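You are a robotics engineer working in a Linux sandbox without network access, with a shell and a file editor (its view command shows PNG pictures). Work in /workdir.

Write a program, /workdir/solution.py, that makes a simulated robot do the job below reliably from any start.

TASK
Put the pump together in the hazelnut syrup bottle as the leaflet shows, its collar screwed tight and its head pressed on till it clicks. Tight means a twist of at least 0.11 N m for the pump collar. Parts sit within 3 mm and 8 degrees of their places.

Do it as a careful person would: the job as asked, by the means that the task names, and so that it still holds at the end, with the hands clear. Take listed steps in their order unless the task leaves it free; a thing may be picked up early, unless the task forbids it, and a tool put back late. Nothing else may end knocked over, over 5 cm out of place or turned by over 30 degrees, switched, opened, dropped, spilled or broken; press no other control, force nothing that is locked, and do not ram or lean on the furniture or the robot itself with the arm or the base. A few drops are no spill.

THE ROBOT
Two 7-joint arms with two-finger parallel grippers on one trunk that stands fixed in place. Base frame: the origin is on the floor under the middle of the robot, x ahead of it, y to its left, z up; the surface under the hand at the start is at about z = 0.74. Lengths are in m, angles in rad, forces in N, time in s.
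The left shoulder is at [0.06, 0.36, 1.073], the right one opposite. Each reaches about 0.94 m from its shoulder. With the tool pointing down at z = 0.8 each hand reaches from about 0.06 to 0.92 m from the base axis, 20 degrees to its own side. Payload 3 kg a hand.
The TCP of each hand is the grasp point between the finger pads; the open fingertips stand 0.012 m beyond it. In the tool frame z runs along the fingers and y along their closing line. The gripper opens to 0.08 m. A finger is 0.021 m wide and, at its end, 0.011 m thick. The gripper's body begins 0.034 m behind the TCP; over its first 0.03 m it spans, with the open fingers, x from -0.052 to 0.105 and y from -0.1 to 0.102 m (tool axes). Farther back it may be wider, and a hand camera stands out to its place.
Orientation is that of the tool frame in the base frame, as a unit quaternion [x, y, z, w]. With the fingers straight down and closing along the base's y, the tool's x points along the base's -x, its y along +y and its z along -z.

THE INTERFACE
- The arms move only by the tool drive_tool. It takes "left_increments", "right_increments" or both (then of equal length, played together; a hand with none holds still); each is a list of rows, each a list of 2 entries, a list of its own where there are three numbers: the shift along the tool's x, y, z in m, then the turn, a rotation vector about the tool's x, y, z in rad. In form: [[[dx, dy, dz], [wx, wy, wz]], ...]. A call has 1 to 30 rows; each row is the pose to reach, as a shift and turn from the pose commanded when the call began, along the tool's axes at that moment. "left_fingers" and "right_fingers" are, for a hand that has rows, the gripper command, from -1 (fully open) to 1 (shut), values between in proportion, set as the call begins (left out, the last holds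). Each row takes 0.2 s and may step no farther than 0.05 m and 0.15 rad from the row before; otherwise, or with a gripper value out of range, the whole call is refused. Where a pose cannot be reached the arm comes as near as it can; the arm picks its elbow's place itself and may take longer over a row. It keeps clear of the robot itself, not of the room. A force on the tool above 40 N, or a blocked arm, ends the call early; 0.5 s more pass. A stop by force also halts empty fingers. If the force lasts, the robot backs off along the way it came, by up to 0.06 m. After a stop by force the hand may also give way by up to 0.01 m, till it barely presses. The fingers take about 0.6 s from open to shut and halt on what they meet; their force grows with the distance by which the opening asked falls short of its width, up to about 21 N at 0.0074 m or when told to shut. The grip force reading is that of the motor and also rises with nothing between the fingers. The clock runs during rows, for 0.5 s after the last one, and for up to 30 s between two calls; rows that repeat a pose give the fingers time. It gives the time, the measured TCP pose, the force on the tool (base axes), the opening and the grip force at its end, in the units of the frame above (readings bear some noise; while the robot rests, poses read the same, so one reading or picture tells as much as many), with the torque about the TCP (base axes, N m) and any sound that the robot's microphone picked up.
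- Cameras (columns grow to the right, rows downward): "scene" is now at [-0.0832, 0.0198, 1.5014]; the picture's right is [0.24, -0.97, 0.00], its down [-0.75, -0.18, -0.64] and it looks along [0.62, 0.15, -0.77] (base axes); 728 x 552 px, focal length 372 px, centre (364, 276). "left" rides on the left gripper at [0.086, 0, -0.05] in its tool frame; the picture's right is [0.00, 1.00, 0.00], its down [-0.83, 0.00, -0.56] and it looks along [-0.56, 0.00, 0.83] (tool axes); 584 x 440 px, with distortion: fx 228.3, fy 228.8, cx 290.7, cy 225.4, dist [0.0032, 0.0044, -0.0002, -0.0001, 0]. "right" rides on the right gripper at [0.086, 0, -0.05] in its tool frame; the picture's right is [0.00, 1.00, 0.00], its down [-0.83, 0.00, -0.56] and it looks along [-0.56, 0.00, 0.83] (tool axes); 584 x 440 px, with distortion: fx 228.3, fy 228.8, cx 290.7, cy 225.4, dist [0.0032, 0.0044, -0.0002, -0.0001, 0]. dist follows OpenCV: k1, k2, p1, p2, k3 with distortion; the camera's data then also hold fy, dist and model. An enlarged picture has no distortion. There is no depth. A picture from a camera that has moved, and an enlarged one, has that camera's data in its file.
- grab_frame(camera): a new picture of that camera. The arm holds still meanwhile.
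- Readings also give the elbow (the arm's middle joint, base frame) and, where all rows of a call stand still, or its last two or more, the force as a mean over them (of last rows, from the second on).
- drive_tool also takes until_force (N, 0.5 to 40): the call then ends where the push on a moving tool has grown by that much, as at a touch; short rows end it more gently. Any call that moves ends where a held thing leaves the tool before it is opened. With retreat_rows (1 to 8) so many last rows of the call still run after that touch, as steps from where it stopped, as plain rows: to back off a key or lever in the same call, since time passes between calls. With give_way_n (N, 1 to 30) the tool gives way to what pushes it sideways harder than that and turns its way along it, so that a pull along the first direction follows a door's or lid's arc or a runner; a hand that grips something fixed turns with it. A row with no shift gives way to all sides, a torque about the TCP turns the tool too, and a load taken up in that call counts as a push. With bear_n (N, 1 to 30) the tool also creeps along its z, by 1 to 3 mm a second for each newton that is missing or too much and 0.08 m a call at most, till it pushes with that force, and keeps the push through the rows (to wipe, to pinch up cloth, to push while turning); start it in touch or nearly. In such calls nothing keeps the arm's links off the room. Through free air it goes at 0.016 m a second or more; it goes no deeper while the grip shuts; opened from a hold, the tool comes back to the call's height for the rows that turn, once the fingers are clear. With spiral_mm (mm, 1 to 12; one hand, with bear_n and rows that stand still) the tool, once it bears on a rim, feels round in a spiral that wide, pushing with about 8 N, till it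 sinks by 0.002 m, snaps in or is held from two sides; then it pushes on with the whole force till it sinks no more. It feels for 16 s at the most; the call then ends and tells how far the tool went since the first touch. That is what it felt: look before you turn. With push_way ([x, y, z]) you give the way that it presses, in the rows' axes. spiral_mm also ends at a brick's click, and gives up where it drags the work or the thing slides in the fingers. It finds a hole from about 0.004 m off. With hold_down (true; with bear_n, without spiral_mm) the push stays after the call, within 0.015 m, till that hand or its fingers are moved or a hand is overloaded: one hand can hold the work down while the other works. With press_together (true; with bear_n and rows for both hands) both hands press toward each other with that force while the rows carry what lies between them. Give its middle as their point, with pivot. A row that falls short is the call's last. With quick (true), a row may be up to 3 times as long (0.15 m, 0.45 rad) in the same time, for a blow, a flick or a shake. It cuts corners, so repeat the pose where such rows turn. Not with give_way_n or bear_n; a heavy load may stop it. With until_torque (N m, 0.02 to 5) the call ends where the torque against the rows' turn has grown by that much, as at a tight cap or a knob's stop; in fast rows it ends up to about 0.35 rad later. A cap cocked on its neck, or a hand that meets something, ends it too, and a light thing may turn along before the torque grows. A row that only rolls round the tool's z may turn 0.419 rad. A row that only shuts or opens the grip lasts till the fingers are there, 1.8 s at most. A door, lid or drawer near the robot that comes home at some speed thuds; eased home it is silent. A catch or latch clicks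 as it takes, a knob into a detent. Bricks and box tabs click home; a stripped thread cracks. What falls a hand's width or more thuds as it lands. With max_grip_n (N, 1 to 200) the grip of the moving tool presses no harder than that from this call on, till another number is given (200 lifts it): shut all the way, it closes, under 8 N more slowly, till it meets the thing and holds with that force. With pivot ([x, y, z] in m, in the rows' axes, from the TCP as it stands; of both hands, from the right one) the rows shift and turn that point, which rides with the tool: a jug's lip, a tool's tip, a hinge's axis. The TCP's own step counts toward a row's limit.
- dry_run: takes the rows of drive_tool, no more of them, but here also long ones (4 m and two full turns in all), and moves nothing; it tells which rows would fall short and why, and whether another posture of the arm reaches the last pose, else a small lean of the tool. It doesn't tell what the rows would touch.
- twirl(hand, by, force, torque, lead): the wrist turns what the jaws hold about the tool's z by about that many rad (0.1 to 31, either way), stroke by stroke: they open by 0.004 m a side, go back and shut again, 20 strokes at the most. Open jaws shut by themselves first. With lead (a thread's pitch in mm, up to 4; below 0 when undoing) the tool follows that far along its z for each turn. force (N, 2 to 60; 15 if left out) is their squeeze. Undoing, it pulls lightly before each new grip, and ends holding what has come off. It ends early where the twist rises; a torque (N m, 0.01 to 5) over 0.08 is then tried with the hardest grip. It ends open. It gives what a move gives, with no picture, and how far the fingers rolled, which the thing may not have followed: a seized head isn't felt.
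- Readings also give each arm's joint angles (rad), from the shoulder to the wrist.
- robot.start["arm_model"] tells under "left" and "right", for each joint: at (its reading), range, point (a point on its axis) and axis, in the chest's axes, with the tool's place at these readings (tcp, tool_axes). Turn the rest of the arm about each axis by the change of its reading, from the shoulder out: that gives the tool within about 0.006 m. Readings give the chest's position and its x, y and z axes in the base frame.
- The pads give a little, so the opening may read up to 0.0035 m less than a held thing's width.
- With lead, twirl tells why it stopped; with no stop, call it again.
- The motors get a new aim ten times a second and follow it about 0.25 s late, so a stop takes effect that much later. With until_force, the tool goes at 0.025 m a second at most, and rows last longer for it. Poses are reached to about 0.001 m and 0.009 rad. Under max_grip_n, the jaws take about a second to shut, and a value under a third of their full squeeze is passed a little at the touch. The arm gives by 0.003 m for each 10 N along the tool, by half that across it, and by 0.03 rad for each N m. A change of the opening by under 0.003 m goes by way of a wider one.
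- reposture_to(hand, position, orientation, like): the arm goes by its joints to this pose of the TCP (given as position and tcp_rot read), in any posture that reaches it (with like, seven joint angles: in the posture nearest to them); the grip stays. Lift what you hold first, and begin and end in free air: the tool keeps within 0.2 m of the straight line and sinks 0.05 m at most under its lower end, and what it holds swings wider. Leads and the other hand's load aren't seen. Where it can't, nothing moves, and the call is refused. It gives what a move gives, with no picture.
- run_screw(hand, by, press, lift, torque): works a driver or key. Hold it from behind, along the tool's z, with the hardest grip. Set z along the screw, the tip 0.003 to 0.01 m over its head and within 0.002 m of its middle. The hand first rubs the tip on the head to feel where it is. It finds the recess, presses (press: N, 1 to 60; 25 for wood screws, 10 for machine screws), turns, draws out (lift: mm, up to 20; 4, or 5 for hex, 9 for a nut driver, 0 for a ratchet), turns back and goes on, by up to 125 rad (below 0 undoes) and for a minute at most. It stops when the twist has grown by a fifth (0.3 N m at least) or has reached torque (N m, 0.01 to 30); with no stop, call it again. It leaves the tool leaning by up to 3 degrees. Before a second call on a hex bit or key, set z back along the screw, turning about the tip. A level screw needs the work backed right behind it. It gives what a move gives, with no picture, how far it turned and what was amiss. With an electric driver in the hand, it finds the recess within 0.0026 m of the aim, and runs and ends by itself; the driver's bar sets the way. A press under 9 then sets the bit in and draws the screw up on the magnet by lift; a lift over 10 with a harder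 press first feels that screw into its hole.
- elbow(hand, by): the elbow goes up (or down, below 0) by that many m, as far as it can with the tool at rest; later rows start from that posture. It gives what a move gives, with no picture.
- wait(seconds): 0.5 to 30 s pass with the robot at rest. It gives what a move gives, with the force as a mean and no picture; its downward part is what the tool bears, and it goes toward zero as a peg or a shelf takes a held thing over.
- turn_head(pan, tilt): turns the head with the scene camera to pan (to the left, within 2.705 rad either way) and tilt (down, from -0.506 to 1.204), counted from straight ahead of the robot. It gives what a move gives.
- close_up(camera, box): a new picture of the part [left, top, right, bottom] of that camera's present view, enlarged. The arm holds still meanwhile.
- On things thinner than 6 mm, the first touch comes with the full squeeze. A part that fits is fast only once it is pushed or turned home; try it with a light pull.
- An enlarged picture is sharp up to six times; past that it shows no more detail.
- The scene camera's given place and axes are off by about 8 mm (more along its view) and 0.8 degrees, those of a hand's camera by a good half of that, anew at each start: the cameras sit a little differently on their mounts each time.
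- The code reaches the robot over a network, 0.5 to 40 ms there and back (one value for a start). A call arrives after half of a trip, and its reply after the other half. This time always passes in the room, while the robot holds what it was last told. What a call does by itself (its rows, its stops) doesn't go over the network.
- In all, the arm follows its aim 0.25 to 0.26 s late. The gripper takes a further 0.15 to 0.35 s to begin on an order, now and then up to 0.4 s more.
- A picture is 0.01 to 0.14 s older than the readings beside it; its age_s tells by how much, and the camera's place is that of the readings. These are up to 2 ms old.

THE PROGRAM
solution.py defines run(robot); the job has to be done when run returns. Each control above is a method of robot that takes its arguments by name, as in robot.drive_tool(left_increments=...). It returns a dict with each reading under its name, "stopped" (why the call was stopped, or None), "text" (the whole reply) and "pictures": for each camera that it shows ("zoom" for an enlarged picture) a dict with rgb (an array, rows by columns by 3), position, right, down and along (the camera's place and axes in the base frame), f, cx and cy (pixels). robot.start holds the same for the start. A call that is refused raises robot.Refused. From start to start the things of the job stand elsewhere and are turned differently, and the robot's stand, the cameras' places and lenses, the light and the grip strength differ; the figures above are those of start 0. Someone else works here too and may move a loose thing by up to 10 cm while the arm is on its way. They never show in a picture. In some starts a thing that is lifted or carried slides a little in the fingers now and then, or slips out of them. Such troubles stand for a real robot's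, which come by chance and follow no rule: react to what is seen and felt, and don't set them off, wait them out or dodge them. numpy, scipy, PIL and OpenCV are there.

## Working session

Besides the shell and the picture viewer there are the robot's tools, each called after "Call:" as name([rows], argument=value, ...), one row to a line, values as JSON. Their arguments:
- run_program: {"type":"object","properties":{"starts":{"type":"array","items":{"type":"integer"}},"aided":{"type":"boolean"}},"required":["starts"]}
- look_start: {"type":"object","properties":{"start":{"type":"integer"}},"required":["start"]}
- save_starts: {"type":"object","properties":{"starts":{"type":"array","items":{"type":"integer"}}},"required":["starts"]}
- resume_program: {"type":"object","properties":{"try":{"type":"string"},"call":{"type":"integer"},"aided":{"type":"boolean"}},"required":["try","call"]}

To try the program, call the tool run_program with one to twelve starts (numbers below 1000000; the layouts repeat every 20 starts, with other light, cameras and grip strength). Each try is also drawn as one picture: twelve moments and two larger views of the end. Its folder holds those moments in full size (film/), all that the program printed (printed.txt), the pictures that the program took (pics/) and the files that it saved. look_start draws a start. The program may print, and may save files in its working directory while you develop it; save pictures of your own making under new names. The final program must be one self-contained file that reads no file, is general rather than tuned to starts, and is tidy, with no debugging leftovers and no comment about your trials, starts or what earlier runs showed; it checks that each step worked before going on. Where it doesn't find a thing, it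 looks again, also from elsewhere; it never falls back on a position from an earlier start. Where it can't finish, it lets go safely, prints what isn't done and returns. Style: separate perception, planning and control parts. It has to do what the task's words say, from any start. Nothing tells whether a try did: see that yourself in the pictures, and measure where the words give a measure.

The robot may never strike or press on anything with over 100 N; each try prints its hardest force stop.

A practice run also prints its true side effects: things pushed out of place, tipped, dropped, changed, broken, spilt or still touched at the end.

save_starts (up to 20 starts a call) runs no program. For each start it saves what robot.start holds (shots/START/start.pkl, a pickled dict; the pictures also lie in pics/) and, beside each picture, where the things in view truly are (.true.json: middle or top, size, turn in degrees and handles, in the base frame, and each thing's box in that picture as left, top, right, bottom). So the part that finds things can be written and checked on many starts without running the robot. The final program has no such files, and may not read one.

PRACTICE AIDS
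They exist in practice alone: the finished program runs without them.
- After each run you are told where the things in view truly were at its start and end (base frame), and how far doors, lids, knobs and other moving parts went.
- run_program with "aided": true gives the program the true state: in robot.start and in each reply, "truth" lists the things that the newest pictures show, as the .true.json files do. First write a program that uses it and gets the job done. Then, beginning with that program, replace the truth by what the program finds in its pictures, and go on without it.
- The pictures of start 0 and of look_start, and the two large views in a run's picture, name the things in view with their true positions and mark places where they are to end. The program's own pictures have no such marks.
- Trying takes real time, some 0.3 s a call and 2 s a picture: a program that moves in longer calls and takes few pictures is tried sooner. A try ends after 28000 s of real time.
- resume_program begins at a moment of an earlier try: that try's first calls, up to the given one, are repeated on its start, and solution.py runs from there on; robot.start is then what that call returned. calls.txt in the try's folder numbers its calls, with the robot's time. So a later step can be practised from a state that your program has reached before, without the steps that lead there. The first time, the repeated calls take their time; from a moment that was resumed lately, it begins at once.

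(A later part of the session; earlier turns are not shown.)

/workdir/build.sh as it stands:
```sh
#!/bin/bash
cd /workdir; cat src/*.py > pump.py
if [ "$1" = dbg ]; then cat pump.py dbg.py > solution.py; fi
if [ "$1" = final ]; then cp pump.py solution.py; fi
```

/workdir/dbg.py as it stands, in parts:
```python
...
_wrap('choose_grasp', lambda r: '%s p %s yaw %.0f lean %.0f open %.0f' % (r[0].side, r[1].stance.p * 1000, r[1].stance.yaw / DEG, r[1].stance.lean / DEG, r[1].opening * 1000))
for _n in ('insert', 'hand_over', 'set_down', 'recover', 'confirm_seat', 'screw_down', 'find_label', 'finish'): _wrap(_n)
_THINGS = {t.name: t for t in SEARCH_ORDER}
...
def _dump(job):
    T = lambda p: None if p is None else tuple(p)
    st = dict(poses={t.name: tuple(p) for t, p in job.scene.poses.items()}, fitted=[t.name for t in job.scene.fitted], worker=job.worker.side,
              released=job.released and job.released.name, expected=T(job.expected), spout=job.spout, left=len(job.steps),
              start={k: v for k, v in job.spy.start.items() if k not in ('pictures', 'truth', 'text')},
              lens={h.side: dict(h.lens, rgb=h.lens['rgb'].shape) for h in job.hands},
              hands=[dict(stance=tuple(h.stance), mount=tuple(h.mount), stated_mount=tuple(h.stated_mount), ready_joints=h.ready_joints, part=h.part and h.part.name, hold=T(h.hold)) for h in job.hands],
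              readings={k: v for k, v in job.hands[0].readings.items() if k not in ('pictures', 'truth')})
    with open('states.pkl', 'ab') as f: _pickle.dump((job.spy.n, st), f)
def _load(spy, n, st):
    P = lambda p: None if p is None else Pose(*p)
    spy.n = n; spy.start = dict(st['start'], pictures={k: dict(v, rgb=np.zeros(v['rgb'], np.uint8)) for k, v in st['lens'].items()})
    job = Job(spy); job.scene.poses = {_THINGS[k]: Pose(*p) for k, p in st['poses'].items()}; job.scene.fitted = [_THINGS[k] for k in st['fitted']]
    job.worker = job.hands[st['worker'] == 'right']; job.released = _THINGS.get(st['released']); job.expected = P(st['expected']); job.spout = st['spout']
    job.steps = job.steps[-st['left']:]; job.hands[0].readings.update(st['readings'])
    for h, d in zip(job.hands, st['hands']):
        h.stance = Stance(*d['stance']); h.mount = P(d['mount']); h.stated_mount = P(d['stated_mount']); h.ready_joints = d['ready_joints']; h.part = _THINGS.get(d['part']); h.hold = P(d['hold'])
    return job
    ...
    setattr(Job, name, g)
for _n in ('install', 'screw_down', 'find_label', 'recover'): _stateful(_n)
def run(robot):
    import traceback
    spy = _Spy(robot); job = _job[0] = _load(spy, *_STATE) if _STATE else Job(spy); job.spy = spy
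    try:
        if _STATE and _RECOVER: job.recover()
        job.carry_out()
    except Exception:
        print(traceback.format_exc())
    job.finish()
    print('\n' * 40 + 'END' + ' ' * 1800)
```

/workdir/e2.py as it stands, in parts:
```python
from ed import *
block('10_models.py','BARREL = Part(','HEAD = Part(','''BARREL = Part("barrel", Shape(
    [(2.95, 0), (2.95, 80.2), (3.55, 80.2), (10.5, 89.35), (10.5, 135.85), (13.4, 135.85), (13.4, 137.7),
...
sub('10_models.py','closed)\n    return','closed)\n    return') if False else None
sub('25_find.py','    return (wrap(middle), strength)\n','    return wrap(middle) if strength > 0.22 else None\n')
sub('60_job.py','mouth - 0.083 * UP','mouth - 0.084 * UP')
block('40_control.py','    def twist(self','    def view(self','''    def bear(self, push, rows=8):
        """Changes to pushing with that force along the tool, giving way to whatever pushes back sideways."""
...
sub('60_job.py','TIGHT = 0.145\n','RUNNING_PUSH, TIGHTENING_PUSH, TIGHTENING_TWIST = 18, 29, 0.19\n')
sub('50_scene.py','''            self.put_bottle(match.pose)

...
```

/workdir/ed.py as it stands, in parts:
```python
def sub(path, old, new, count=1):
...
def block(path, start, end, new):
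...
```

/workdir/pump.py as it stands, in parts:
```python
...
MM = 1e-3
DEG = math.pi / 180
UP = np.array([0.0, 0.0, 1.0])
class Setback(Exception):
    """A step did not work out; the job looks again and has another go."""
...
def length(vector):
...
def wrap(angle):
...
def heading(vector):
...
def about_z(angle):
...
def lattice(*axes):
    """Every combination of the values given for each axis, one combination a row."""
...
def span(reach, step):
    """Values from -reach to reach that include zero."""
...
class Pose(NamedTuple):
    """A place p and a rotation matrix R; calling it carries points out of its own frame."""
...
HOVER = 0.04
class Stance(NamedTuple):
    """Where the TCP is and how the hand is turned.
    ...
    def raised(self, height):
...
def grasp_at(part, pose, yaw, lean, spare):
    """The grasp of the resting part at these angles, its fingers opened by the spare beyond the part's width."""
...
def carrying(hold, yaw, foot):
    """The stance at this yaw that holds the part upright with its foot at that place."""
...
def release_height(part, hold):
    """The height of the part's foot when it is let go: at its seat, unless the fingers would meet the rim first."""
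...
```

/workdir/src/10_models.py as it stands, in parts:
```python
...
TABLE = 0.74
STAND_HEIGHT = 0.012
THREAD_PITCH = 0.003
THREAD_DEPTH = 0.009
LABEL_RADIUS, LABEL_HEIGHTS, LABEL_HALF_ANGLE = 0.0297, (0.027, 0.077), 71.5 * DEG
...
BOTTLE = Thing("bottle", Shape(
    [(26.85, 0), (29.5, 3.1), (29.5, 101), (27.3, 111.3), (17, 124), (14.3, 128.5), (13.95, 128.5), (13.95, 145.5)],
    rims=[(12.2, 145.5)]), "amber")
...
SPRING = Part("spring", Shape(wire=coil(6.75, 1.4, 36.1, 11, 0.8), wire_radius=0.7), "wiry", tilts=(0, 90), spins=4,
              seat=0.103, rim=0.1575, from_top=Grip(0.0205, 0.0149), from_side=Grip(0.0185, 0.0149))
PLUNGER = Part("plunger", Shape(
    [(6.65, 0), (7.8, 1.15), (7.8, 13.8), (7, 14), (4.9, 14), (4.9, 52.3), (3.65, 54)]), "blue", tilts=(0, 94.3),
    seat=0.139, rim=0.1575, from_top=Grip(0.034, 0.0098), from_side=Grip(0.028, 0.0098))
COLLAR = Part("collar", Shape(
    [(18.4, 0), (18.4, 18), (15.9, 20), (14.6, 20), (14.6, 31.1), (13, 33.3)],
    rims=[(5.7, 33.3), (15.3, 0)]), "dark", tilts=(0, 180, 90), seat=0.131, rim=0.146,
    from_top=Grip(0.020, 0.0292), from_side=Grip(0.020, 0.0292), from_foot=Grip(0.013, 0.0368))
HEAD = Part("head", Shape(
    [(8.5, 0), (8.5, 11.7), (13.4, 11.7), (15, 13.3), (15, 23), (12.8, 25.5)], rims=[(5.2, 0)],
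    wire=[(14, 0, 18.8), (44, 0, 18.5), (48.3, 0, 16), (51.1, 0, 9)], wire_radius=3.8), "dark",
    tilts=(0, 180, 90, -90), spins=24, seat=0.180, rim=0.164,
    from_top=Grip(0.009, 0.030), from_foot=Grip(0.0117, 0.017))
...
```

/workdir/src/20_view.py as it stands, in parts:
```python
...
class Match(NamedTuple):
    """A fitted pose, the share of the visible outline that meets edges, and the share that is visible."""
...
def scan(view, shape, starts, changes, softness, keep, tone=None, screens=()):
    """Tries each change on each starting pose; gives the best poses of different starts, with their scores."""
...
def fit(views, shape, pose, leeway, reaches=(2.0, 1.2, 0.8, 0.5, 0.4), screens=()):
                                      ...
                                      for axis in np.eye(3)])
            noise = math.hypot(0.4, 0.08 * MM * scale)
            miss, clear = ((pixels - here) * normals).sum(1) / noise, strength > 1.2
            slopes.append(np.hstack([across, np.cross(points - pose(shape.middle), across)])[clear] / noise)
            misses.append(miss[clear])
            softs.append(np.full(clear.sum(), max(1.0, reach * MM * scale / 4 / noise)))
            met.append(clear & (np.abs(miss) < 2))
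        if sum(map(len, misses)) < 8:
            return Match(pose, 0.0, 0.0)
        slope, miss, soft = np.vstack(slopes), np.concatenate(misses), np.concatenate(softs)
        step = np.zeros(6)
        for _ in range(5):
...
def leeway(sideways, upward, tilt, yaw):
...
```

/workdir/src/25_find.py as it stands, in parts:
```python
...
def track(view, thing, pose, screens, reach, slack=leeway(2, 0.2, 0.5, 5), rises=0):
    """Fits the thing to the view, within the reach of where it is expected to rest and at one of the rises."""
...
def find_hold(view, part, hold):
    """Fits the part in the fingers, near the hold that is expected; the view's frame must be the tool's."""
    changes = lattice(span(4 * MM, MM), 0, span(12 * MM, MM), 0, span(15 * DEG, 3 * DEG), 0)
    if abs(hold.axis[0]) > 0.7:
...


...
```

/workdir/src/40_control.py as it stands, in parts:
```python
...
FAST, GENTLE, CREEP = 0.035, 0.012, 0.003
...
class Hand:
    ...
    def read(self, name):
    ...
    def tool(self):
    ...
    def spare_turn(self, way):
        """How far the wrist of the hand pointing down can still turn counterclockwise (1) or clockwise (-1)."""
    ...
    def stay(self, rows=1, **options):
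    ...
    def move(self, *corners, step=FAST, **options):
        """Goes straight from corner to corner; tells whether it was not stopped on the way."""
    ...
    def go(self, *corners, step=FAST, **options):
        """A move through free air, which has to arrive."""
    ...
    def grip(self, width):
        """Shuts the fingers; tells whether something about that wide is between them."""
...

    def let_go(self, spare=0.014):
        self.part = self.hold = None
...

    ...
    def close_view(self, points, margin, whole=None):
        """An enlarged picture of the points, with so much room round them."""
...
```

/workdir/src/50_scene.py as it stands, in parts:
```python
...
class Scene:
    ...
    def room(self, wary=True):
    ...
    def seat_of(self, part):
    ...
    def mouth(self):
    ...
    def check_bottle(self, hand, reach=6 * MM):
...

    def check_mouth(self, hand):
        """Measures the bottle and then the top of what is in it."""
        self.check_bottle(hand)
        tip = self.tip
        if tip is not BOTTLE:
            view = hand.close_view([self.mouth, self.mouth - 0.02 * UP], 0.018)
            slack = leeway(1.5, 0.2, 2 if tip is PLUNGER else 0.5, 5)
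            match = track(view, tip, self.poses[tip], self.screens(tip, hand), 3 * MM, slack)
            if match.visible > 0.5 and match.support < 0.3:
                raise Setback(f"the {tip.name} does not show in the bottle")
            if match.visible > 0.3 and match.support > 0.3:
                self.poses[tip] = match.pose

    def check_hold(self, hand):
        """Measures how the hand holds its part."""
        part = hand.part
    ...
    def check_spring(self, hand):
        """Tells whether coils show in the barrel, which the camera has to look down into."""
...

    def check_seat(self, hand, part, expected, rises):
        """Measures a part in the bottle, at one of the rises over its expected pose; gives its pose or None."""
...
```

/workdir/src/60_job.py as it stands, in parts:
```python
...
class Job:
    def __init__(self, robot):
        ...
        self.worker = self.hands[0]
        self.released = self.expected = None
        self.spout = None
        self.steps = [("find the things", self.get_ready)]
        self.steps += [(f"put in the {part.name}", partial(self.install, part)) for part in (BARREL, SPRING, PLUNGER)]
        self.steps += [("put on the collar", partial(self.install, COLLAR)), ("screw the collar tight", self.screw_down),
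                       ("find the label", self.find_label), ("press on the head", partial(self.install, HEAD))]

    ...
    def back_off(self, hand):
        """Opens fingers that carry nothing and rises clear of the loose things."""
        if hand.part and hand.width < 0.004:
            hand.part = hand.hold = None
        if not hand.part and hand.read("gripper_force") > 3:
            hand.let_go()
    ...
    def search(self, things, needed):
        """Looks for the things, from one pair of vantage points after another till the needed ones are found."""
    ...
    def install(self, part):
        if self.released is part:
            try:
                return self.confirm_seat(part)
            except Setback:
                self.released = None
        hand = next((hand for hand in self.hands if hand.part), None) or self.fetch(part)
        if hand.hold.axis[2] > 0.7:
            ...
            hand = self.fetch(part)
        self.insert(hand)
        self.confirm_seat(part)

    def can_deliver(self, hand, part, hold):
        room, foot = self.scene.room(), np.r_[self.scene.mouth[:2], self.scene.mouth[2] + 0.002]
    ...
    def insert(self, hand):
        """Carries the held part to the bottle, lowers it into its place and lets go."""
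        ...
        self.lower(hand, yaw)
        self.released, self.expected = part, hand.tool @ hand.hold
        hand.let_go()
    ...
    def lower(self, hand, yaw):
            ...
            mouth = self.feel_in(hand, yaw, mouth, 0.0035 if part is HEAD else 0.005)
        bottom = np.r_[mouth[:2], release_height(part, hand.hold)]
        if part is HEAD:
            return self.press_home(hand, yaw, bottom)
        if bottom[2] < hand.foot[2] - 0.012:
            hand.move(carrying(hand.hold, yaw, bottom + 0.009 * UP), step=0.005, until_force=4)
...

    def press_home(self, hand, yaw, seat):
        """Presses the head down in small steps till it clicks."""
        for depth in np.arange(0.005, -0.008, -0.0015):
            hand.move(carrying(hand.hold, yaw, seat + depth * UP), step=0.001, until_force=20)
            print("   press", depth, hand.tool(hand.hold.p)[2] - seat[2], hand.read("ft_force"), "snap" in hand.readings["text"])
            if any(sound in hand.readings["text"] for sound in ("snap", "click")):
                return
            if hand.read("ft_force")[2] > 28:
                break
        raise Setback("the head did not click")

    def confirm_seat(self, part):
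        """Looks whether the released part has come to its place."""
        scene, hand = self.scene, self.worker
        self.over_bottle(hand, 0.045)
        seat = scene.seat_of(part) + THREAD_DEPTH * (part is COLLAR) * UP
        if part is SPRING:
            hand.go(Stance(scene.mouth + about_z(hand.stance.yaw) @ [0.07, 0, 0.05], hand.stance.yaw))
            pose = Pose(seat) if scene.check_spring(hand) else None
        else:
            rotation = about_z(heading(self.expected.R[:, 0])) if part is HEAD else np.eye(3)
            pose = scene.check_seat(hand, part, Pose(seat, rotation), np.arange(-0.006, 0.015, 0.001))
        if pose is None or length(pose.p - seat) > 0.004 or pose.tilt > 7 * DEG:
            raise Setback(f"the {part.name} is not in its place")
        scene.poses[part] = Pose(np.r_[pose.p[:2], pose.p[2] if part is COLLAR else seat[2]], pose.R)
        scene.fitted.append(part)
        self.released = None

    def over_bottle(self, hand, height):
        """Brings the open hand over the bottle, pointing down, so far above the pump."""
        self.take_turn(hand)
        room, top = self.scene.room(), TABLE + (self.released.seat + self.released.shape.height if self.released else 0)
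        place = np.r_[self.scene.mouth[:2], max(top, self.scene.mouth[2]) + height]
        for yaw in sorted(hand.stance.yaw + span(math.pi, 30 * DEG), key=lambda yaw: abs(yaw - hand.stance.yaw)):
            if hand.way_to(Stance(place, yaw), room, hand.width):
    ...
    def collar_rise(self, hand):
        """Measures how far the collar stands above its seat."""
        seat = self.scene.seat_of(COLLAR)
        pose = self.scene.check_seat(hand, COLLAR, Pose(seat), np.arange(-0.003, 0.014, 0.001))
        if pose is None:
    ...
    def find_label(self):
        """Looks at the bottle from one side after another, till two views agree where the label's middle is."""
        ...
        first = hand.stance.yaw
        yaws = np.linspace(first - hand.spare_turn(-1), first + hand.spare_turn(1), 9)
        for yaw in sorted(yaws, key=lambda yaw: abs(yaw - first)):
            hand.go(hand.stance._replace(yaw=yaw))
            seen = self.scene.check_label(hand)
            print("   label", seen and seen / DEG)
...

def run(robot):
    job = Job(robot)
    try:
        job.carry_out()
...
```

```bash
cd /workdir && cat > e3.py <<'EOF'
from ed import *
sub('20_view.py','            return Match(pose, 0.0, 0.0)\n        slope','            return Match(pose, 0.0, float(max(visible)))\n        slope')
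sub('25_find.py','lattice(span(4 * MM, MM), 0, span(12 * MM, MM), 0, span(15 * DEG, 3 * DEG), 0)','lattice(span(9 * MM, MM), 0, span(14 * MM, MM), 0, span(15 * DEG, 3 * DEG), 0)')
block('50_scene.py','    def check_seat(',None,'''    def check_seat(self, hand, part, rises, spouts=(0,)):
        """Measures a part in the bottle, at one of the rises over its seat; gives its pose, or None."""
        self.check_bottle(hand)
        seat = self.seat_of(part)
        poses = [Pose(seat, about_z(spout)) for spout in spouts]
        points = np.vstack([pose(part.shape.skin) + rise * UP for pose in poses for rise in (rises[0], rises[-1])])
        view, screens = hand.close_view(points[points[:, 2] > TABLE + 0.13], 0.012), self.screens(part)
        changes = lattice(span(3 * MM, MM), span(3 * MM, MM), rises, 0, 0, 0)
        matches = [track(view, part, start, screens, 1.6 * MM, leeway(0.7, 2, 3, 10), span(2 * MM, MM))
                   for _, start in scan(view, part.shape, poses, changes, 0.8 * MM, 3, screens=screens)]
        match = max(matches, key=lambda match: match.support, default=Match(poses[0], 0.0, 0.0))
        return match.pose if match.support > 0.42 else None

''')
block('60_job.py','    def confirm_seat(','    def over_bottle(','''    def confirm_seat(self, part):
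        """Looks whether the part that has left the hand sits in its place; notes its pose if it shows on the bottle."""
        scene, hand = self.scene, self.worker
        self.over_bottle(hand, 0.045)
        seat = scene.seat_of(part) + THREAD_DEPTH * (part is COLLAR) * UP
        if part is SPRING:
            hand.go(Stance(scene.mouth + about_z(hand.stance.yaw) @ [0.07, 0, 0.05], hand.stance.yaw))
            pose = Pose(seat) if scene.check_spring(hand) else None
        else:
            spouts = self.spout + span(math.pi, 12 * DEG) if part is HEAD else [0]
            pose = scene.check_seat(hand, part, np.arange(-0.004, 0.022, 0.001), spouts)
        self.released = None
        if pose is None:
            return False
        scene.poses[part] = pose
        if abs(pose.p[2] - seat[2]) > 0.003 or pose.tilt > 8 * DEG or part is HEAD and not self.clicked:
            return False
        scene.poses[part] = pose if part in (COLLAR, HEAD) else Pose(np.r_[pose.p[:2], seat[2]], pose.R)
        scene.fitted.append(part)
        return True

''')
sub('60_job.py','''        if self.released is part:
            try:
                return self.confirm_seat(part)
            except Setback:
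                self.released = None
''','''        if self.released is part and self.confirm_seat(part):
            return
''')
sub('60_job.py','''        self.insert(hand)
        self.confirm_seat(part)
''','''        self.insert(hand)
        if not self.confirm_seat(part):
            raise Setback(f"the {part.name} is not in its place")
''')
sub('60_job.py','self.released, self.expected = part, hand.tool @ hand.hold','self.released = part')
sub('60_job.py','''        self.released = self.expected = None
        self.spout = None
''','''        self.released = self.spout = None
        self.clicked = False
''')
sub('60_job.py','''        if hand.part and hand.width < 0.004:
            hand.part = hand.hold = None
''','''        if hand.part and not hand.still_holds():
            self.released, hand.part, hand.hold = hand.part, None, None
''')
sub('40_control.py','''    def let_go(self''','''    def still_holds(self):
        self.stay(3)
        return self.width > 0.003

    def let_go(self''')
sub('60_job.py','''        bottom = np.r_[mouth[:2], release_height(part, hand.hold)]
        if part is HEAD:
            return self.press_home(hand, yaw, bottom)
''','''        bottom = np.r_[mouth[:2], release_height(part, hand.hold)]
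        if part is HEAD:
            return self.press_home(hand, yaw, np.r_[scene.poses[COLLAR].p[:2], bottom[2]])
''')
block('60_job.py','    def press_home(','    def confirm_seat(','''    def press_home(self, hand, yaw, seat):
        """Presses the head down in small steps till it clicks, and lets the spring bring it back up."""
        for depth in np.arange(0.005, -0.008, -0.0015):
            hand.move(carrying(hand.hold, yaw, seat + depth * UP), step=0.001, until_force=20)
            print("   press", depth, hand.tool(hand.hold.p)[2] - seat[2], hand.read("ft_force"))
            if any(sound in hand.readings["text"] for sound in ("snap", "click")):
                self.clicked = True
                return hand.move(carrying(hand.hold, yaw, seat), step=0.001)
            if hand.read("ft_force")[2] > 28:
                break
        raise Setback("the head did not click")

''')
sub('60_job.py','scene.check_seat(hand, COLLAR, Pose(seat), np.arange(-0.003, 0.014, 0.001))','scene.check_seat(hand, COLLAR, np.arange(-0.003, 0.014, 0.001))')
block('50_scene.py','    def check_mouth(','    def check_hold(','''    def check_mouth(self, hand):
        """Measures the bottle and then the top of what is in it."""
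        self.check_bottle(hand)
        if self.tip is BOTTLE:
            return
        view = hand.close_view([self.mouth, self.mouth - (0.05 if COLLAR in self.fitted else 0.02) * UP], 0.018)
        for part in [COLLAR] * (COLLAR in self.fitted) + [self.tip]:
            slack = leeway(1.5, 0.2, 2 if part is PLUNGER else 0.5, 5)
            match = track(view, part, self.poses[part], self.screens(part, hand), 3 * MM, slack)
            if match.visible > 0.5 and match.support < 0.3:
                raise Setback(f"the {part.name} does not show in the bottle")
            if match.visible > 0.2 and match.support > 0.35:
                self.poses[part] = match.pose

''')
sub('60_job.py','''("press on the head", partial(self.install, HEAD))]''','''("press on the head", partial(self.install, HEAD)),
                       ("line up the spout", self.line_up_head)]''')
sub('60_job.py','''

def run(robot):''','''
    def line_up_head(self):
        """Checks that the head stands over the bottle's middle with its spout over the label, else sets it right."""
        scene, hand = self.scene, self.worker
        for allowance in (0.55, 0.7, 0.9):
            self.find_label()
            self.over_bottle(hand, 0.045)
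            self.collar_rise(hand)
            pose = scene.check_seat(hand, HEAD, span(4 * MM, MM), self.spout + span(math.pi, 12 * DEG))
            if pose is None:
                raise Setback("the head does not show on the pump")
            scene.poses[HEAD] = pose
            seat = np.r_[scene.poses[COLLAR].p[:2], pose.p[2]]
            aside, askew = length((pose(HEAD.shape.middle) - seat)[:2]), wrap(self.spout - heading(pose.R[:, 0]))
            print("   lined", aside / MM, askew / DEG, pose.tilt / DEG)
            if max(aside / PLACE_TOLERANCE, math.hypot(askew, pose.tilt) / ANGLE_TOLERANCE) < allowance:
                return
            self.turn_head(hand, pose, seat, askew)
        raise Setback("the head does not stay in line")

    def turn_head(self, hand, pose, seat, angle):
        """Grips the head on the pump, brings it over the seat and turns it counterclockwise by the angle."""
        first = hand.stance.yaw
        yaws = [yaw for yaw in heading(pose.R[:, 0]) + span(3 * math.pi, math.pi)
                if all(-hand.spare_turn(-1) < end - first < hand.spare_turn(1) for end in (yaw, yaw + angle))]
        if not yaws:
            raise Setback("the wrist cannot turn the head that far")
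        grasp = grasp_at(HEAD, Pose(pose.p), min(yaws, key=lambda yaw: abs(yaw - first)), 0, 0.016)
        hand.go(hand.stance._replace(yaw=grasp.stance.yaw))
        hand.go(grasp.stance.raised(HOVER), grasp.stance, step=GENTLE, until_force=4)
        if hand.grip(grasp.width):
            goal = Stance(grasp.stance.p + seat - pose.p, grasp.stance.yaw + angle)
            hand.move(goal, step=0.001, until_force=4)
        hand.let_go()
        self.back_off(hand)


def run(robot):''')
sub('10_models.py','THREAD_PITCH = 0.003\n','PLACE_TOLERANCE, ANGLE_TOLERANCE = 0.003, 8 * DEG\nTHREAD_PITCH = 0.003\n')
sub('60_job.py','''        room, top = self.scene.room(), TABLE + (self.released.seat + self.released.shape.height if self.released else 0)
        place = np.r_[self.scene.mouth[:2], max(top, self.scene.mouth[2]) + height]
''','''        room, parts = self.scene.room(), [part for part in (*self.scene.fitted, self.released) if part]
        place = np.r_[self.scene.mouth[:2], TABLE + max(part.seat + part.shape.height for part in parts) + height]
''')
sub('60_job.py','''        yaws = np.linspace(first - hand.spare_turn(-1), first + hand.spare_turn(1), 9)
        for yaw in sorted(yaws, key=lambda yaw: abs(yaw - first)):
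''','''        yaws = np.linspace(first - hand.spare_turn(-1), first + hand.spare_turn(1), 9)
        known = first if self.spout is None else self.spout + math.pi
        for yaw in sorted(yaws, key=lambda yaw: abs(abs(wrap(yaw - known)) - LABEL_HALF_ANGLE * (known != first))):
''')
s=open('/workdir/dbg.py').read()
s=s.replace('expected=T(job.expected)','clicked=job.clicked').replace("job.expected = P(st['expected'])","job.clicked = st['clicked']").replace("'find_label', 'recover'): _stateful","'line_up_head', 'recover'): _stateful").replace("'find_label', 'finish')","'find_label', 'turn_head', 'finish')")
s=s.replace("print('\\n' * 40 + 'END' + ' ' * 1800)","print('.' + ' ' * 1500 + '.')")
open('/workdir/dbg.py','w').write(s)
EOF
python3 e3.py; ./build.sh dbg; python3 -c "import solution"; tail -3 dbg.py
```

```text
        print(traceback.format_exc())
    job.finish()
    print('.' + ' ' * 1500 + '.')
```

```bash
cd /workdir && sed -i 's/turn_head/adjust_head/g' src/60_job.py dbg.py && ./build.sh dbg && cat > summ.py <<'EOF'
import sys,glob,re
for d in sorted(glob.glob('runs/%s_*'%sys.argv[1])):
    L=open(d+'/printed.txt').read().split('\n'); print('==',d)
    for l in L:
        if re.search(r'Could not|While|Not done|put together|Traceback|Error|reposture|lined|hand_over|set_down|adjust_head|rim \[',l) or 'heard' in l and 'snap' not in l or 'stopped:' in l and not re.search('as was asked|amount asked',l): print('  ',l.strip()[:150])
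        m=re.search(r'hold (\w+) su (\S+) vi \S+ moved \[(.*?)\] pitch (\S+)',l)
        if m and (max(abs(float(x)) for x in m.group(3).split())>2.5 or float(m.group(2))<0.5 or abs(float(m.group(4)))>4): print('  ',l.strip()[:150])
EOF
```

```text
(no output)
```

Call:
run_program(starts=[40,41,42,45,49,52,53,54,55,56,58,59], aided=true)

```text
start 40: the program ran to its end; ended at 488 s after 382 calls; force stops 0; side effects: none; picture: runs/023_start40/film.png
truly, at the start (base frame, m): hazelnut syrup bottle middle [0.44, -0.026, 0.812], turned -110.0 degrees; pump barrel middle [0.571, 0.306, 0.825], turned -70.0 degrees; pump spring middle [0.616, -0.034, 0.758], turned 75.0 degrees; pump plunger middle [0.512, 0.003, 0.767], turned -142.0 degrees; pump collar middle [0.439, 0.089, 0.756], turned 132.0 degrees; pump head middle [0.711, 0.25, 0.753], turned 1.0 degrees; drying stand middle [0.597, 0.233, 0.773], turned -70.0 degrees
truly, at the end (base frame, m): hazelnut syrup bottle middle [0.442, -0.025, 0.812], turned -104.0 degrees; pump barrel middle [0.442, -0.025, 0.824], turned -46.0 degrees; pump plunger middle [0.442, -0.025, 0.906], turned -133.0 degrees; pump collar middle [0.442, -0.025, 0.887], turned 139.0 degrees; pump head middle [0.423, -0.021, 0.934], turned -105.0 degrees; blue espresso cup middle [0.49, -0.54, 0.771], turned -85.0 degrees; red espresso cup middle [0.48, -0.65, 0.771], turned -78.0 degrees; worn burr middle [0.51, 0.61, 0.752], turned -70.0 degrees
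le su 0.87 vi 0.54 moved [ 0.12 -0.28 -0.04] err [-1.2 -1.1  0.7] tilt 0.1/0 true [0.442, -0.025, 0.812] yaw -104.0 collar [[0.442, -0.025, 0.887], 139.0]
    [377] track collar su 0.86 vi 0.81 moved [-0.12  0.41  1.06] err [-0.6 -1.   0.7] tilt 0.3/0 true [0.442, -0.025, 0.887]
    [378] track bottle su 0.87 vi 0.54 moved [ 0.05  0.04 -0.05] err [-1.2 -1.   0.7] tilt 0.1/0 true [0.442, -0.025, 0.812] yaw -104.0 collar [[0.442, -0.025, 0.887], 139.0]
    [379] track head su 0.90 vi 1.00 moved [0.08 1.73 1.67] err [ 0.1 -0.8 -1.7] tilt 1.9/2 true [0.423, -0.021, 0.934] dyaw 2.1
    [379] track head su 0.82 vi 1.00 moved [-0.11  1.5   1.08] err [ 0.3 -0.8 -2.1] tilt 1.8/2 true [0.423, -0.021, 0.934] dyaw 2.0
    [379] track head su 0.73 vi 1.00 moved [0.05 1.76 1.7 ] err [-1.  -0.8 -1.6] tilt 1.8/2 true [0.423, -0.021, 0.934] dyaw -1.1
   lined 1.1676383379306128 -1.0714718039372544 1.8612245169981214
Done: line up the spout
  [379 t=479 real=1044] finish []
The pump is put together.
.                                                                                                                                                                                                                                                                                                                                                                                                                                                                                                                                                                                                                                                                                                                                                                                                                                                                                                                                                                                                                                                                                                                                                                                                                                                                                                                                                                                                                                                          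                                                                                                  .

start 41: the program ran to its end; ended at 312 s after 245 calls; force stops 0; side effects: pump plunger is still touched; picture: runs/023_start41/film.png
truly, at the start (base frame, m): hazelnut syrup bottle middle [0.318, -0.104, 0.812], turned 59.0 degrees; pump barrel middle [0.361, 0.18, 0.825], turned -88.0 degrees; pump spring middle [0.539, 0.111, 0.758], turned 110.0 degrees; pump plunger middle [0.285, 0.172, 0.747], turned 93.0 degrees; pump collar middle [0.487, -0.14, 0.756], turned 113.0 degrees; pump head middle [0.274, -0.042, 0.753], turned 122.0 degrees; drying stand middle [0.364, 0.102, 0.773], turned -88.0 degrees; pump leaflet middle [0.805, -0.039, 0.873], turned -90.0 degrees
truly, at the end (base frame, m): hazelnut syrup bottle middle [0.318, -0.104, 0.812], turned 59.0 degrees; pump barrel middle [0.318, -0.105, 0.824], turned -91.0 degrees; pump plunger middle [0.37, -0.55, 1.143], turned 87.0 degrees; pump collar middle [0.487, -0.14, 0.756], turned 113.0 degrees; pump head middle [0.274, -0.042, 0.753], turned 122.0 degrees; bean funnel middle [0.43, 0.73, 0.873], turned -90.0 degrees; blue espresso cup middle [0.34, -0.59, 0.771], turned -85.0 degrees; green espresso cup middle [0.455, -0.585, 0.771], turned -110.0 degrees; worn burr middle [0.36, 0.56, 0.752], turned -70.0 degrees; red espresso cup middle [0.33, -0.7, 0.771], turned -78.0 degrees; yellow espresso cup middle [0.445, -0.695, 0.771], turned -65.0 degrees; scrap tray middle [0.51, 0.56, 0.754], turned -90.0 degrees; milk portion middle [0.55, -0.635, 0.753], turned -60.0 degrees
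28  0.34] err [-0.2 -0.   6.1] tilt 1.6/0 true [0.364, 0.102, 0.773]
    [236] track bottle su 0.78 vi 0.78 moved [-0.6  -1.12  0.  ] err [-0.2 -0.6  0.8] tilt 0.4/0 true [0.318, -0.104, 0.812] yaw 59.0 collar 
    [237] track head su 0.57 vi 1.00 moved [0.06 0.05 0.01] err [-0.2  0.  -0.3] tilt 179.4/180 true [0.274, -0.042, 0.753] dyaw -178.6
    [238] track collar su 0.95 vi 1.00 moved [ 0.33 -0.17 -0.09] err [ 0.1 -0.5  0.4] tilt 0.5/0 true [0.487, -0.14, 0.756]
  <state 238>
  [238 t=281 real=710] insert ['right']
      [241] reposture [0.042, -0.74, -0.466, 2.456, -0.319, 1.379, -0.251] [0.258, -0.681, 0.284, 2.628, 0.194, 1.182, 0.412]
Could not put in the plunger yet: the right hand has no way to its goal
  [241 t=288 real=720] finish []
  [241 t=288 real=720] set_down ['right']
While clearing the right hand: there is no place to set the plunger down
Not done: put in the plunger, put on the collar, screw the collar tight, find the label, press on the head, line up the spout
.                                                                                                                                                                                                                                                                                                                                                                                                                                                                                                                                                                                                                                                                                                                                                                                                                                                                                                                                                                                                                                                                                                                                                                                                                                                                                                                                                                                                                                                          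                                                                                                  .

start 42: the program ran to its end; ended at 507 s after 366 calls; force stops 0; side effects: none; picture: runs/023_start42/film.png
truly, at the start (base frame, m): hazelnut syrup bottle middle [0.58, -0.184, 0.812], turned -25.0 degrees; pump barrel middle [0.646, 0.207, 0.825], turned -91.0 degrees; pump spring middle [0.531, 0.186, 0.758], turned -109.0 degrees; pump plunger middle [0.69, 0.269, 0.767], turned -15.0 degrees; pump collar middle [0.567, -0.099, 0.756], turned -93.0 degrees; pump head middle [0.572, 0.255, 0.753], turned 60.0 degrees; drying stand middle [0.644, 0.129, 0.773], turned -91.0 degrees; blue espresso cup middle [0.49, -0.59, 0.771], turned -85.0 degrees; pump leaflet middle [0.854, 0.027, 0.873], turned -85.0 degrees; green espresso cup middle [0.605, -0.585, 0.771], turned -110.0 degrees
truly, at the end (base frame, m): hazelnut syrup bottle middle [0.576, -0.184, 0.812], turned -23.0 degrees; pump barrel middle [0.576, -0.184, 0.824], turned -89.0 degrees; pump plunger middle [0.576, -0.184, 0.906], turned -14.0 degrees; pump collar middle [0.576, -0.184, 0.887], turned -95.0 degrees; pump head middle [0.568, -0.201, 0.933], turned -25.0 degrees; bean funnel middle [0.58, 0.73, 0.873], turned -90.0 degrees; blue espresso cup middle [0.49, -0.59, 0.771], turned -85.0 degrees; worn burr middle [0.51, 0.56, 0.752], turned -70.0 degrees; red espresso cup middle [0.48, -0.7, 0.771], turned -78.0 degrees
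0.89 vi 0.55 moved [ 0.47 -0.05 -0.02] err [-2.7 -0.8  0.7] tilt 0.1/0 true [0.576, -0.184, 0.812] yaw -23.0 collar [[0.576, -0.184, 0.887], -95.0]
    [360] track collar su 0.82 vi 0.82 moved [ 1.26 -0.43  2.81] err [-1.7 -0.9  0.5] tilt 0.4/0 true [0.576, -0.184, 0.887]
    [361] track bottle su 0.91 vi 0.55 moved [-0.02  0.01 -0.02] err [-2.7 -0.8  0.7] tilt 0.1/0 true [0.576, -0.184, 0.812] yaw -23.0 collar [[0.576, -0.184, 0.887], -95.0]
    [362] track head su 0.76 vi 1.00 moved [ 2.05 -0.95  1.11] err [-0.5 -0.3 -0.6] tilt 2.6/1 true [0.568, -0.201, 0.933] dyaw -0.9
    [362] track head su 0.75 vi 1.00 moved [1.06 0.06 0.12] err [-0.5 -0.3 -0.6] tilt 2.6/1 true [0.568, -0.201, 0.933] dyaw -0.9
    [362] track head su 0.67 vi 1.00 moved [ 2.22 -1.19  2.4 ] err [  9.6 -35.9  -0.2] tilt 2.6/1 true [0.568, -0.201, 0.933] dyaw -145.3
   lined 1.0269824623226027 2.9037675760081547 2.5816400948881015
Done: line up the spout
  [362 t=495 real=980] finish []
The pump is put together.
.                                                                                                                                                                                                                                                                                                                                                                                                                                                                                                                                                                                                                                                                                                                                                                                                                                                                                                                                                                                                                                                                                                                                                                                                                                                                                                                                                                                                                                                          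                                                                                                  .

start 45: the program ran to its end; ended at 818 s after 585 calls; force stops 0; side effects: none; picture: runs/023_start45/film.png
truly, at the start (base frame, m): hazelnut syrup bottle middle [0.487, 0.125, 0.812], turned -175.0 degrees; pump barrel middle [0.594, 0.218, 0.825], turned -91.0 degrees; pump spring middle [0.66, 0.042, 0.758], turned -27.0 degrees; pump plunger middle [0.443, -0.031, 0.767], turned 4.0 degrees; pump collar middle [0.463, 0.209, 0.756], turned 60.0 degrees; pump head middle [0.653, 0.157, 0.753], turned -25.0 degrees; pump leaflet middle [0.873, -0.031, 0.873], turned -82.0 degrees; drying stand middle [0.593, 0.14, 0.773], turned -91.0 degrees; worn burr middle [0.46, 0.56, 0.752], turned -70.0 degrees; scrap tray middle [0.61, 0.56, 0.754], turned -90.0 degrees
truly, at the end (base frame, m): hazelnut syrup bottle middle [0.491, 0.118, 0.812], turned -173.0 degrees; pump plunger middle [0.491, 0.119, 0.906], turned 8.0 degrees; pump collar middle [0.491, 0.118, 0.888], turned 71.0 degrees; pump head middle [0.653, 0.157, 0.753], turned -25.0 degrees; bean funnel middle [0.53, 0.73, 0.873], turned -90.0 degrees; blue espresso cup middle [0.44, -0.59, 0.771], turned -85.0 degrees; worn burr middle [0.46, 0.56, 0.752], turned -70.0 degrees; red espresso cup middle [0.43, -0.7, 0.771], turned -78.0 degrees; green espresso cup middle [0.555, -0.585, 0.771], turned -110.0 degrees
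7 vi 1.00 moved [ 1.93  0.32 -0.09] err [ 0.6 -0.5 -1.8] tilt 0.6/0 true [0.653, 0.157, 0.753] dyaw 1.1
  <state 569>
  [569 t=786 real=1448] choose_grasp ['head']
     -> left p [659.27 174.09 764.06] yaw -103 lean -30 open 46
    [575] track drying stand su 0.89 vi 0.84 moved [-0.13  0.2  -0.17] err [-0.4 -2.4  5. ] tilt 2.1/0 true [0.593, 0.14, 0.773]
    [576] track head su 0.86 vi 1.00 moved [ 0.88  1.03 -0.05] err [-0.1 -0.8 -1.8] tilt 1.0/0 true [0.653, 0.157, 0.753] dyaw 0.5
    [579] track head su 0.96 vi 1.00 moved [-0.46 -0.89  0.04] err [ 0.8 -1.1 -1.8] tilt 1.0/0 true [0.653, 0.157, 0.753] dyaw 0.4
      [582] stopped: stopped in row 1 (left hand): the arm was blocked (forearm on something outside); the comm
Could not press on the head yet: the left hand was stopped: stopped in row 1 (left hand): the arm was blocked (forearm on something outside); the commanded pose is now the measured one
  [582 t=810 real=1472] finish []
Not done: press on the head, line up the spout
.                                                                                                                                                                                                                                                                                                                                                                                                                                                                                                                                                                                                                                                                                                                                                                                                                                                                                                                                                                                                                                                                                                                                                                                                                                                                                                                                                                                                                                                          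                                                                                                  .

start 49: the program ran to its end; ended at 687 s after 479 calls; force stops 0; side effects: none; picture: runs/023_start49/film.png
truly, at the start (base frame, m): hazelnut syrup bottle middle [0.524, -0.117, 0.812], turned 17.0 degrees; pump barrel middle [0.591, 0.128, 0.825], turned -83.0 degrees; pump spring middle [0.657, 0.033, 0.747], turned -83.0 degrees; pump plunger middle [0.672, 0.19, 0.767], turned -136.0 degrees; pump collar middle [0.539, 0.255, 0.756], turned 123.0 degrees; pump head middle [0.645, -0.124, 0.753], turned 161.0 degrees; worn burr middle [0.46, 0.51, 0.752], turned -70.0 degrees; drying stand middle [0.6, 0.051, 0.773], turned -83.0 degrees; pump leaflet middle [0.836, 0.069, 0.873], turned -96.0 degrees; scrap tray middle [0.61, 0.51, 0.754], turned -90.0 degrees
truly, at the end (base frame, m): hazelnut syrup bottle middle [0.524, -0.117, 0.812], turned 17.0 degrees; pump barrel middle [0.524, -0.117, 0.824], turned -84.0 degrees; pump plunger middle [0.524, -0.117, 0.906], turned -135.0 degrees; pump collar middle [0.524, -0.117, 0.887], turned 123.0 degrees; pump head middle [0.645, -0.124, 0.753], turned 161.0 degrees; bean funnel middle [0.53, 0.68, 0.873], turned -90.0 degrees; blue espresso cup middle [0.44, -0.64, 0.771], turned -85.0 degrees; worn burr middle [0.46, 0.51, 0.752], turned -70.0 degrees; red espresso cup middle [0.43, -0.75, 0.771], turned -78.0 degrees; green espresso cup middle [0.555, -0.635, 0.771], turned -110.0 degrees
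eal=1274] recover []
    [460] track drying stand su 0.81 vi 1.00 moved [-1.65 -0.75  1.58] err [-1.9 -0.5  6. ] tilt 0.4/0 true [0.6, 0.051, 0.773]
    [461] track bottle su 0.79 vi 0.57 moved [-1.4  -0.58  0.01] err [-1.6  0.4  0.7] tilt 0.9/0 true [0.524, -0.117, 0.812] yaw 17.0 collar [[0.524, -0.117, 0.887], 123.0]
    [462] track head su 0.61 vi 1.00 moved [-2.77 -0.   -0.01] err [-1.7  0.6 -0.5] tilt 179.4/180 true [0.645, -0.124, 0.753] dyaw -177.0
  <state 462>
  [462 t=652 real=1298] choose_grasp ['head']
     -> left p [ 651.4  -104.81  766.58] yaw 30 lean 0 open 33
    [468] track head su 0.76 vi 1.00 moved [-0.89 -0.9  -0.11] err [-0.4  0.2 -0.7] tilt 179.1/180 true [0.645, -0.124, 0.753] dyaw -179.3
    [471] track head su 0.60 vi 1.00 moved [1.52 0.64 0.08] err [ 0.9  0.2 -0.5] tilt 179.7/180 true [0.645, -0.124, 0.753] dyaw 179.8
Could not press on the head yet: the left hand fell short
  [475 t=677 real=1322] finish []
Not done: press on the head, line up the spout
.                                                                                                                                                                                                                                                                                                                                                                                                                                                                                                                                                                                                                                                                                                                                                                                                                                                                                                                                                                                                                                                                                                                                                                                                                                                                                                                                                                                                                                                          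                                                                                                  .

start 52: the program ran to its end; ended at 522 s after 390 calls; force stops 0; side effects: none; picture: runs/023_start52/film.png
truly, at the start (base frame, m): hazelnut syrup bottle middle [0.495, -0.206, 0.812], turned -6.0 degrees; pump barrel middle [0.616, -0.01, 0.825], turned -79.0 degrees; pump spring middle [0.383, 0.128, 0.758], turned 166.0 degrees; pump plunger middle [0.603, 0.078, 0.767], turned 58.0 degrees; pump collar middle [0.366, -0.085, 0.756], turned -47.0 degrees; pump head middle [0.611, 0.17, 0.753], turned -179.0 degrees; pump leaflet middle [0.831, -0.048, 0.873], turned -98.0 degrees; drying stand middle [0.631, -0.086, 0.773], turned -79.0 degrees
truly, at the end (base frame, m): hazelnut syrup bottle middle [0.491, -0.207, 0.812], turned -5.0 degrees; pump barrel middle [0.491, -0.208, 0.824], turned -92.0 degrees; pump plunger middle [0.491, -0.208, 0.906], turned 63.0 degrees; pump collar middle [0.491, -0.207, 0.887], turned -46.0 degrees; pump head middle [0.488, -0.228, 0.933], turned -5.0 degrees; bean funnel middle [0.48, 0.63, 0.873], turned -90.0 degrees; blue espresso cup middle [0.39, -0.69, 0.771], turned -85.0 degrees; worn burr middle [0.41, 0.46, 0.752], turned -70.0 degrees; green espresso cup middle [0.505, -0.685, 0.771], turned -110.0 degrees
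tle su 0.90 vi 0.54 moved [ 0.04 -0.03 -0.06] err [-0.3  0.1  0.7] tilt 0.1/0 true [0.491, -0.207, 0.812] yaw -5.0 collar [[0.491, -0.207, 0.887], -46.0]
    [384] track collar su 0.82 vi 0.85 moved [0.41 0.34 0.96] err [ 0.3 -0.1  0.6] tilt 0.5/0 true [0.491, -0.207, 0.887]
    [385] track bottle su 0.90 vi 0.54 moved [ 0.09 -0.01 -0.06] err [-0.4  0.1  0.7] tilt 0.1/0 true [0.491, -0.207, 0.812] yaw -5.0 collar [[0.491, -0.207, 0.887], -46.0]
    [386] track head su 0.86 vi 1.00 moved [1.07 0.42 1.3 ] err [ 1.7 -0.2 -1. ] tilt 3.8/4 true [0.488, -0.228, 0.933] dyaw -1.9
    [386] track head su 0.72 vi 1.00 moved [1.4  0.08 0.52] err [ 2.3 -0.1 -0.5] tilt 3.7/4 true [0.488, -0.228, 0.933] dyaw -4.4
    [386] track head su 0.63 vi 1.00 moved [ 1.47 -0.02  0.58] err [  6.3 -38.4   0.5] tilt 3.6/4 true [0.488, -0.228, 0.933] dyaw -168.2
   lined 2.6755603279438427 0.8919702878349306 3.8397800212007795
Done: line up the spout
  [386 t=511 real=1076] finish []
The pump is put together.
.                                                                                                                                                                                                                                                                                                                                                                                                                                                                                                                                                                                                                                                                                                                                                                                                                                                                                                                                                                                                                                                                                                                                                                                                                                                                                                                                                                                                                                                          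                                                                                                  .

start 53: the program ran to its end; ended at 454 s after 335 calls; force stops 0; side effects: none; picture: runs/023_start53/film.png
truly, at the start (base frame, m): hazelnut syrup bottle middle [0.375, -0.004, 0.812], turned -174.0 degrees; pump barrel middle [0.486, 0.094, 0.825], turned -88.0 degrees; pump spring middle [0.447, -0.188, 0.758], turned -150.0 degrees; pump plunger middle [0.397, -0.172, 0.767], turned -48.0 degrees; pump collar middle [0.417, 0.184, 0.756], turned 16.0 degrees; pump head middle [0.637, 0.001, 0.753], turned 134.0 degrees; drying stand middle [0.489, 0.016, 0.773], turned -88.0 degrees; scrap tray middle [0.56, 0.46, 0.754], turned -90.0 degrees; pump leaflet middle [0.787, 0.012, 0.873], turned -90.0 degrees; worn burr middle [0.41, 0.46, 0.752], turned -70.0 degrees
truly, at the end (base frame, m): hazelnut syrup bottle middle [0.374, -0.002, 0.812], turned -169.0 degrees; pump barrel middle [0.374, -0.002, 0.824], turned -84.0 degrees; pump plunger middle [0.374, -0.002, 0.906], turned -42.0 degrees; pump collar middle [0.374, -0.002, 0.888], turned 24.0 degrees; pump head middle [0.37, 0.017, 0.933], turned -169.0 degrees; bean funnel middle [0.48, 0.63, 0.873], turned -90.0 degrees; worn burr middle [0.41, 0.46, 0.752], turned -70.0 degrees; blue espresso cup middle [0.39, -0.69, 0.771], turned -85.0 degrees; green espresso cup middle [0.505, -0.685, 0.771], turned -110.0 degrees
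ottle su 0.86 vi 0.54 moved [ 0.06  0.31 -0.08] err [-0.5 -0.2  0.7] tilt 0.1/0 true [0.374, -0.002, 0.812] yaw -169.0 collar [[0.374, -0.002, 0.888], 24.0]
    [330] track collar su 0.86 vi 0.82 moved [-1.83  0.73  3.31] err [-0.2 -0.3 -0. ] tilt 0.4/0 true [0.374, -0.002, 0.888]
    [331] track bottle su 0.87 vi 0.55 moved [ 0.   -0.11 -0.07] err [-0.5 -0.3  0.7] tilt 0.1/0 true [0.374, -0.002, 0.812] yaw -169.0 collar [[0.374, -0.002, 0.888], 24.0]
    [332] track head su 0.88 vi 1.00 moved [-1.24  0.85  2.11] err [ 0.7 -0.1  0.1] tilt 0.9/1 true [0.37, 0.017, 0.933] dyaw 0.3
    [332] track head su 0.68 vi 1.00 moved [-1.22  0.54  1.09] err [ 4.   1.3 -0.3] tilt 0.2/1 true [0.37, 0.017, 0.933] dyaw -10.4
    [332] track head su 0.88 vi 1.00 moved [-2.27  0.87  2.16] err [ 0.6 -0.1  0.2] tilt 0.9/1 true [0.37, 0.017, 0.933] dyaw 0.3
   lined 0.6664913470267944 -1.337704756146544 0.9322253941690887
Done: line up the spout
  [332 t=445 real=958] finish []
The pump is put together.
.                                                                                                                                                                                                                                                                                                                                                                                                                                                                                                                                                                                                                                                                                                                                                                                                                                                                                                                                                                                                                                                                                                                                                                                                                                                                                                                                                                                                                                                          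                                                                                                  .

start 54: the program ran to its end; ended at 385 s after 296 calls; force stops 0; side effects: none; picture: runs/023_start54/film.png
truly, at the start (base frame, m): hazelnut syrup bottle middle [0.456, -0.218, 0.812], turned -93.0 degrees; pump barrel middle [0.552, -0.042, 0.825], turned -93.0 degrees; pump spring middle [0.482, -0.13, 0.758], turned -92.0 degrees; pump plunger middle [0.447, -0.15, 0.767], turned 9.0 degrees; pump collar middle [0.648, -0.181, 0.756], turned -6.0 degrees; pump head middle [0.486, 0.082, 0.753], turned -63.0 degrees; drying stand middle [0.548, -0.12, 0.773], turned -93.0 degrees; green espresso cup middle [0.555, -0.735, 0.771], turned -110.0 degrees; blue espresso cup middle [0.44, -0.74, 0.771], turned -85.0 degrees
truly, at the end (base frame, m): hazelnut syrup bottle middle [0.453, -0.22, 0.812], turned -92.0 degrees; pump barrel middle [0.452, -0.219, 0.824], turned -92.0 degrees; pump spring middle [0.482, -0.13, 0.758], turned -92.0 degrees; pump plunger middle [0.447, -0.15, 0.767], turned 9.0 degrees; pump collar middle [0.648, -0.181, 0.756], turned -6.0 degrees; pump head middle [0.486, 0.082, 0.753], turned -63.0 degrees; bean funnel middle [0.53, 0.58, 0.873], turned -90.0 degrees; worn burr middle [0.46, 0.41, 0.752], turned -70.0 degrees; blue espresso cup middle [0.44, -0.74, 0.771], turned -85.0 degrees
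6 t=350 real=819] choose_grasp ['spring']
     -> right p [ 483.31 -129.37  773.29] yaw 30 lean 0 open 31
    [282] track drying stand su 0.93 vi 0.94 moved [-0.06 -0.06 -0.08] err [-0.2 -0.1  5.3] tilt 0.1/0 true [0.548, -0.12, 0.773]
    [283] track spring su 0.67 vi 1.00 moved [-0.92 -0.19 -0.02] err [ 0.3  0.2 -0.2] tilt 0.8/0 true [0.482, -0.13, 0.758]
    [286] track spring su 0.64 vi 0.94 moved [ 0.73 -0.01 -0.03] err [ 0.9 -0.2 -0.2] tilt 0.9/0 true [0.482, -0.13, 0.758]
      [293] stopped: stopped in row 2 (right hand): the force on the tool changed by as much as was asked; the 
Could not put in the spring yet: the right hand was stopped: stopped in row 2 (right hand): the force on the tool changed by as much as was asked; the commanded pose now lies on the row's line, as far along as the tool got
  [293 t=377 real=853] finish []
Not done: put in the spring, put in the plunger, put on the collar, screw the collar tight, find the label, press on the head, line up the spout
.                                                                                                                                                                                                                                                                                                                                                                                                                                                                                                                                                                                                                                                                                                                                                                                                                                                                                                                                                                                                                                                                                                                                                                                                                                                                                                                                                                                                                                                          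                                                                                                  .

start 55: the program ran to its end; ended at 455 s after 351 calls; force stops 0; side effects: none; picture: runs/023_start55/film.png
truly, at the start (base frame, m): hazelnut syrup bottle middle [0.533, -0.1, 0.812], turned 147.0 degrees; pump barrel middle [0.635, 0.107, 0.825], turned -73.0 degrees; pump spring middle [0.429, -0.047, 0.758], turned 140.0 degrees; pump plunger middle [0.692, -0.018, 0.779], turned -28.0 degrees; pump collar middle [0.541, 0.205, 0.756], turned -11.0 degrees; pump head middle [0.391, 0.049, 0.753], turned -155.0 degrees; drying stand middle [0.658, 0.032, 0.773], turned -73.0 degrees
truly, at the end (base frame, m): hazelnut syrup bottle middle [0.532, -0.097, 0.812], turned 150.0 degrees; pump barrel middle [0.532, -0.097, 0.824], turned -69.0 degrees; pump plunger middle [0.532, -0.097, 0.906], turned -25.0 degrees; pump collar middle [0.532, -0.097, 0.887], turned -8.0 degrees; pump head middle [0.542, -0.08, 0.933], turned 149.0 degrees; bean funnel middle [0.53, 0.68, 0.873], turned -90.0 degrees; blue espresso cup middle [0.44, -0.64, 0.771], turned -85.0 degrees; worn burr middle [0.46, 0.51, 0.752], turned -70.0 degrees; red espresso cup middle [0.43, -0.75, 0.771], turned -78.0 degrees; green espresso cup middle [0.555, -0.635, 0.771], turned -110.0 degrees
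bottle su 0.84 vi 0.55 moved [-0.07  0.04 -0.03] err [-0.9 -1.3  0.7] tilt 0.1/0 true [0.532, -0.097, 0.812] yaw 150.0 collar [[0.532, -0.097, 0.887], -8.0]
    [345] track collar su 0.77 vi 0.84 moved [-0.83  1.72  3.42] err [-0.5 -1.3  1.1] tilt 0.3/0 true [0.532, -0.097, 0.887]
    [346] track bottle su 0.85 vi 0.55 moved [ 0.03  0.01 -0.03] err [-0.9 -1.3  0.7] tilt 0.1/0 true [0.532, -0.097, 0.812] yaw 150.0 collar [[0.532, -0.097, 0.887], -8.0]
    [347] track head su 0.85 vi 1.00 moved [-0.39  0.59  0.08] err [ 0.4 -0.9 -0.2] tilt 2.2/1 true [0.542, -0.08, 0.933] dyaw 0.4
    [347] track head su 0.84 vi 1.00 moved [-0.4   0.47 -0.03] err [ 0.6 -0.9 -0.4] tilt 2.3/1 true [0.542, -0.08, 0.933] dyaw 0.3
    [347] track head su 0.65 vi 1.00 moved [-0.34  0.84  0.37] err [-0.9 -1.7  0.1] tilt 1.6/1 true [0.542, -0.08, 0.933] dyaw 4.4
   lined 1.0569060113554063 0.5503553820044847 2.2005510870425944
Done: line up the spout
  [347 t=444 real=983] finish []
The pump is put together.
.                                                                                                                                                                                                                                                                                                                                                                                                                                                                                                                                                                                                                                                                                                                                                                                                                                                                                                                                                                                                                                                                                                                                                                                                                                                                                                                                                                                                                                                          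                                                                                                  .

start 56: the program ran to its end; ended at 664 s after 478 calls; force stops 0; side effects: none; picture: runs/023_start56/film.png
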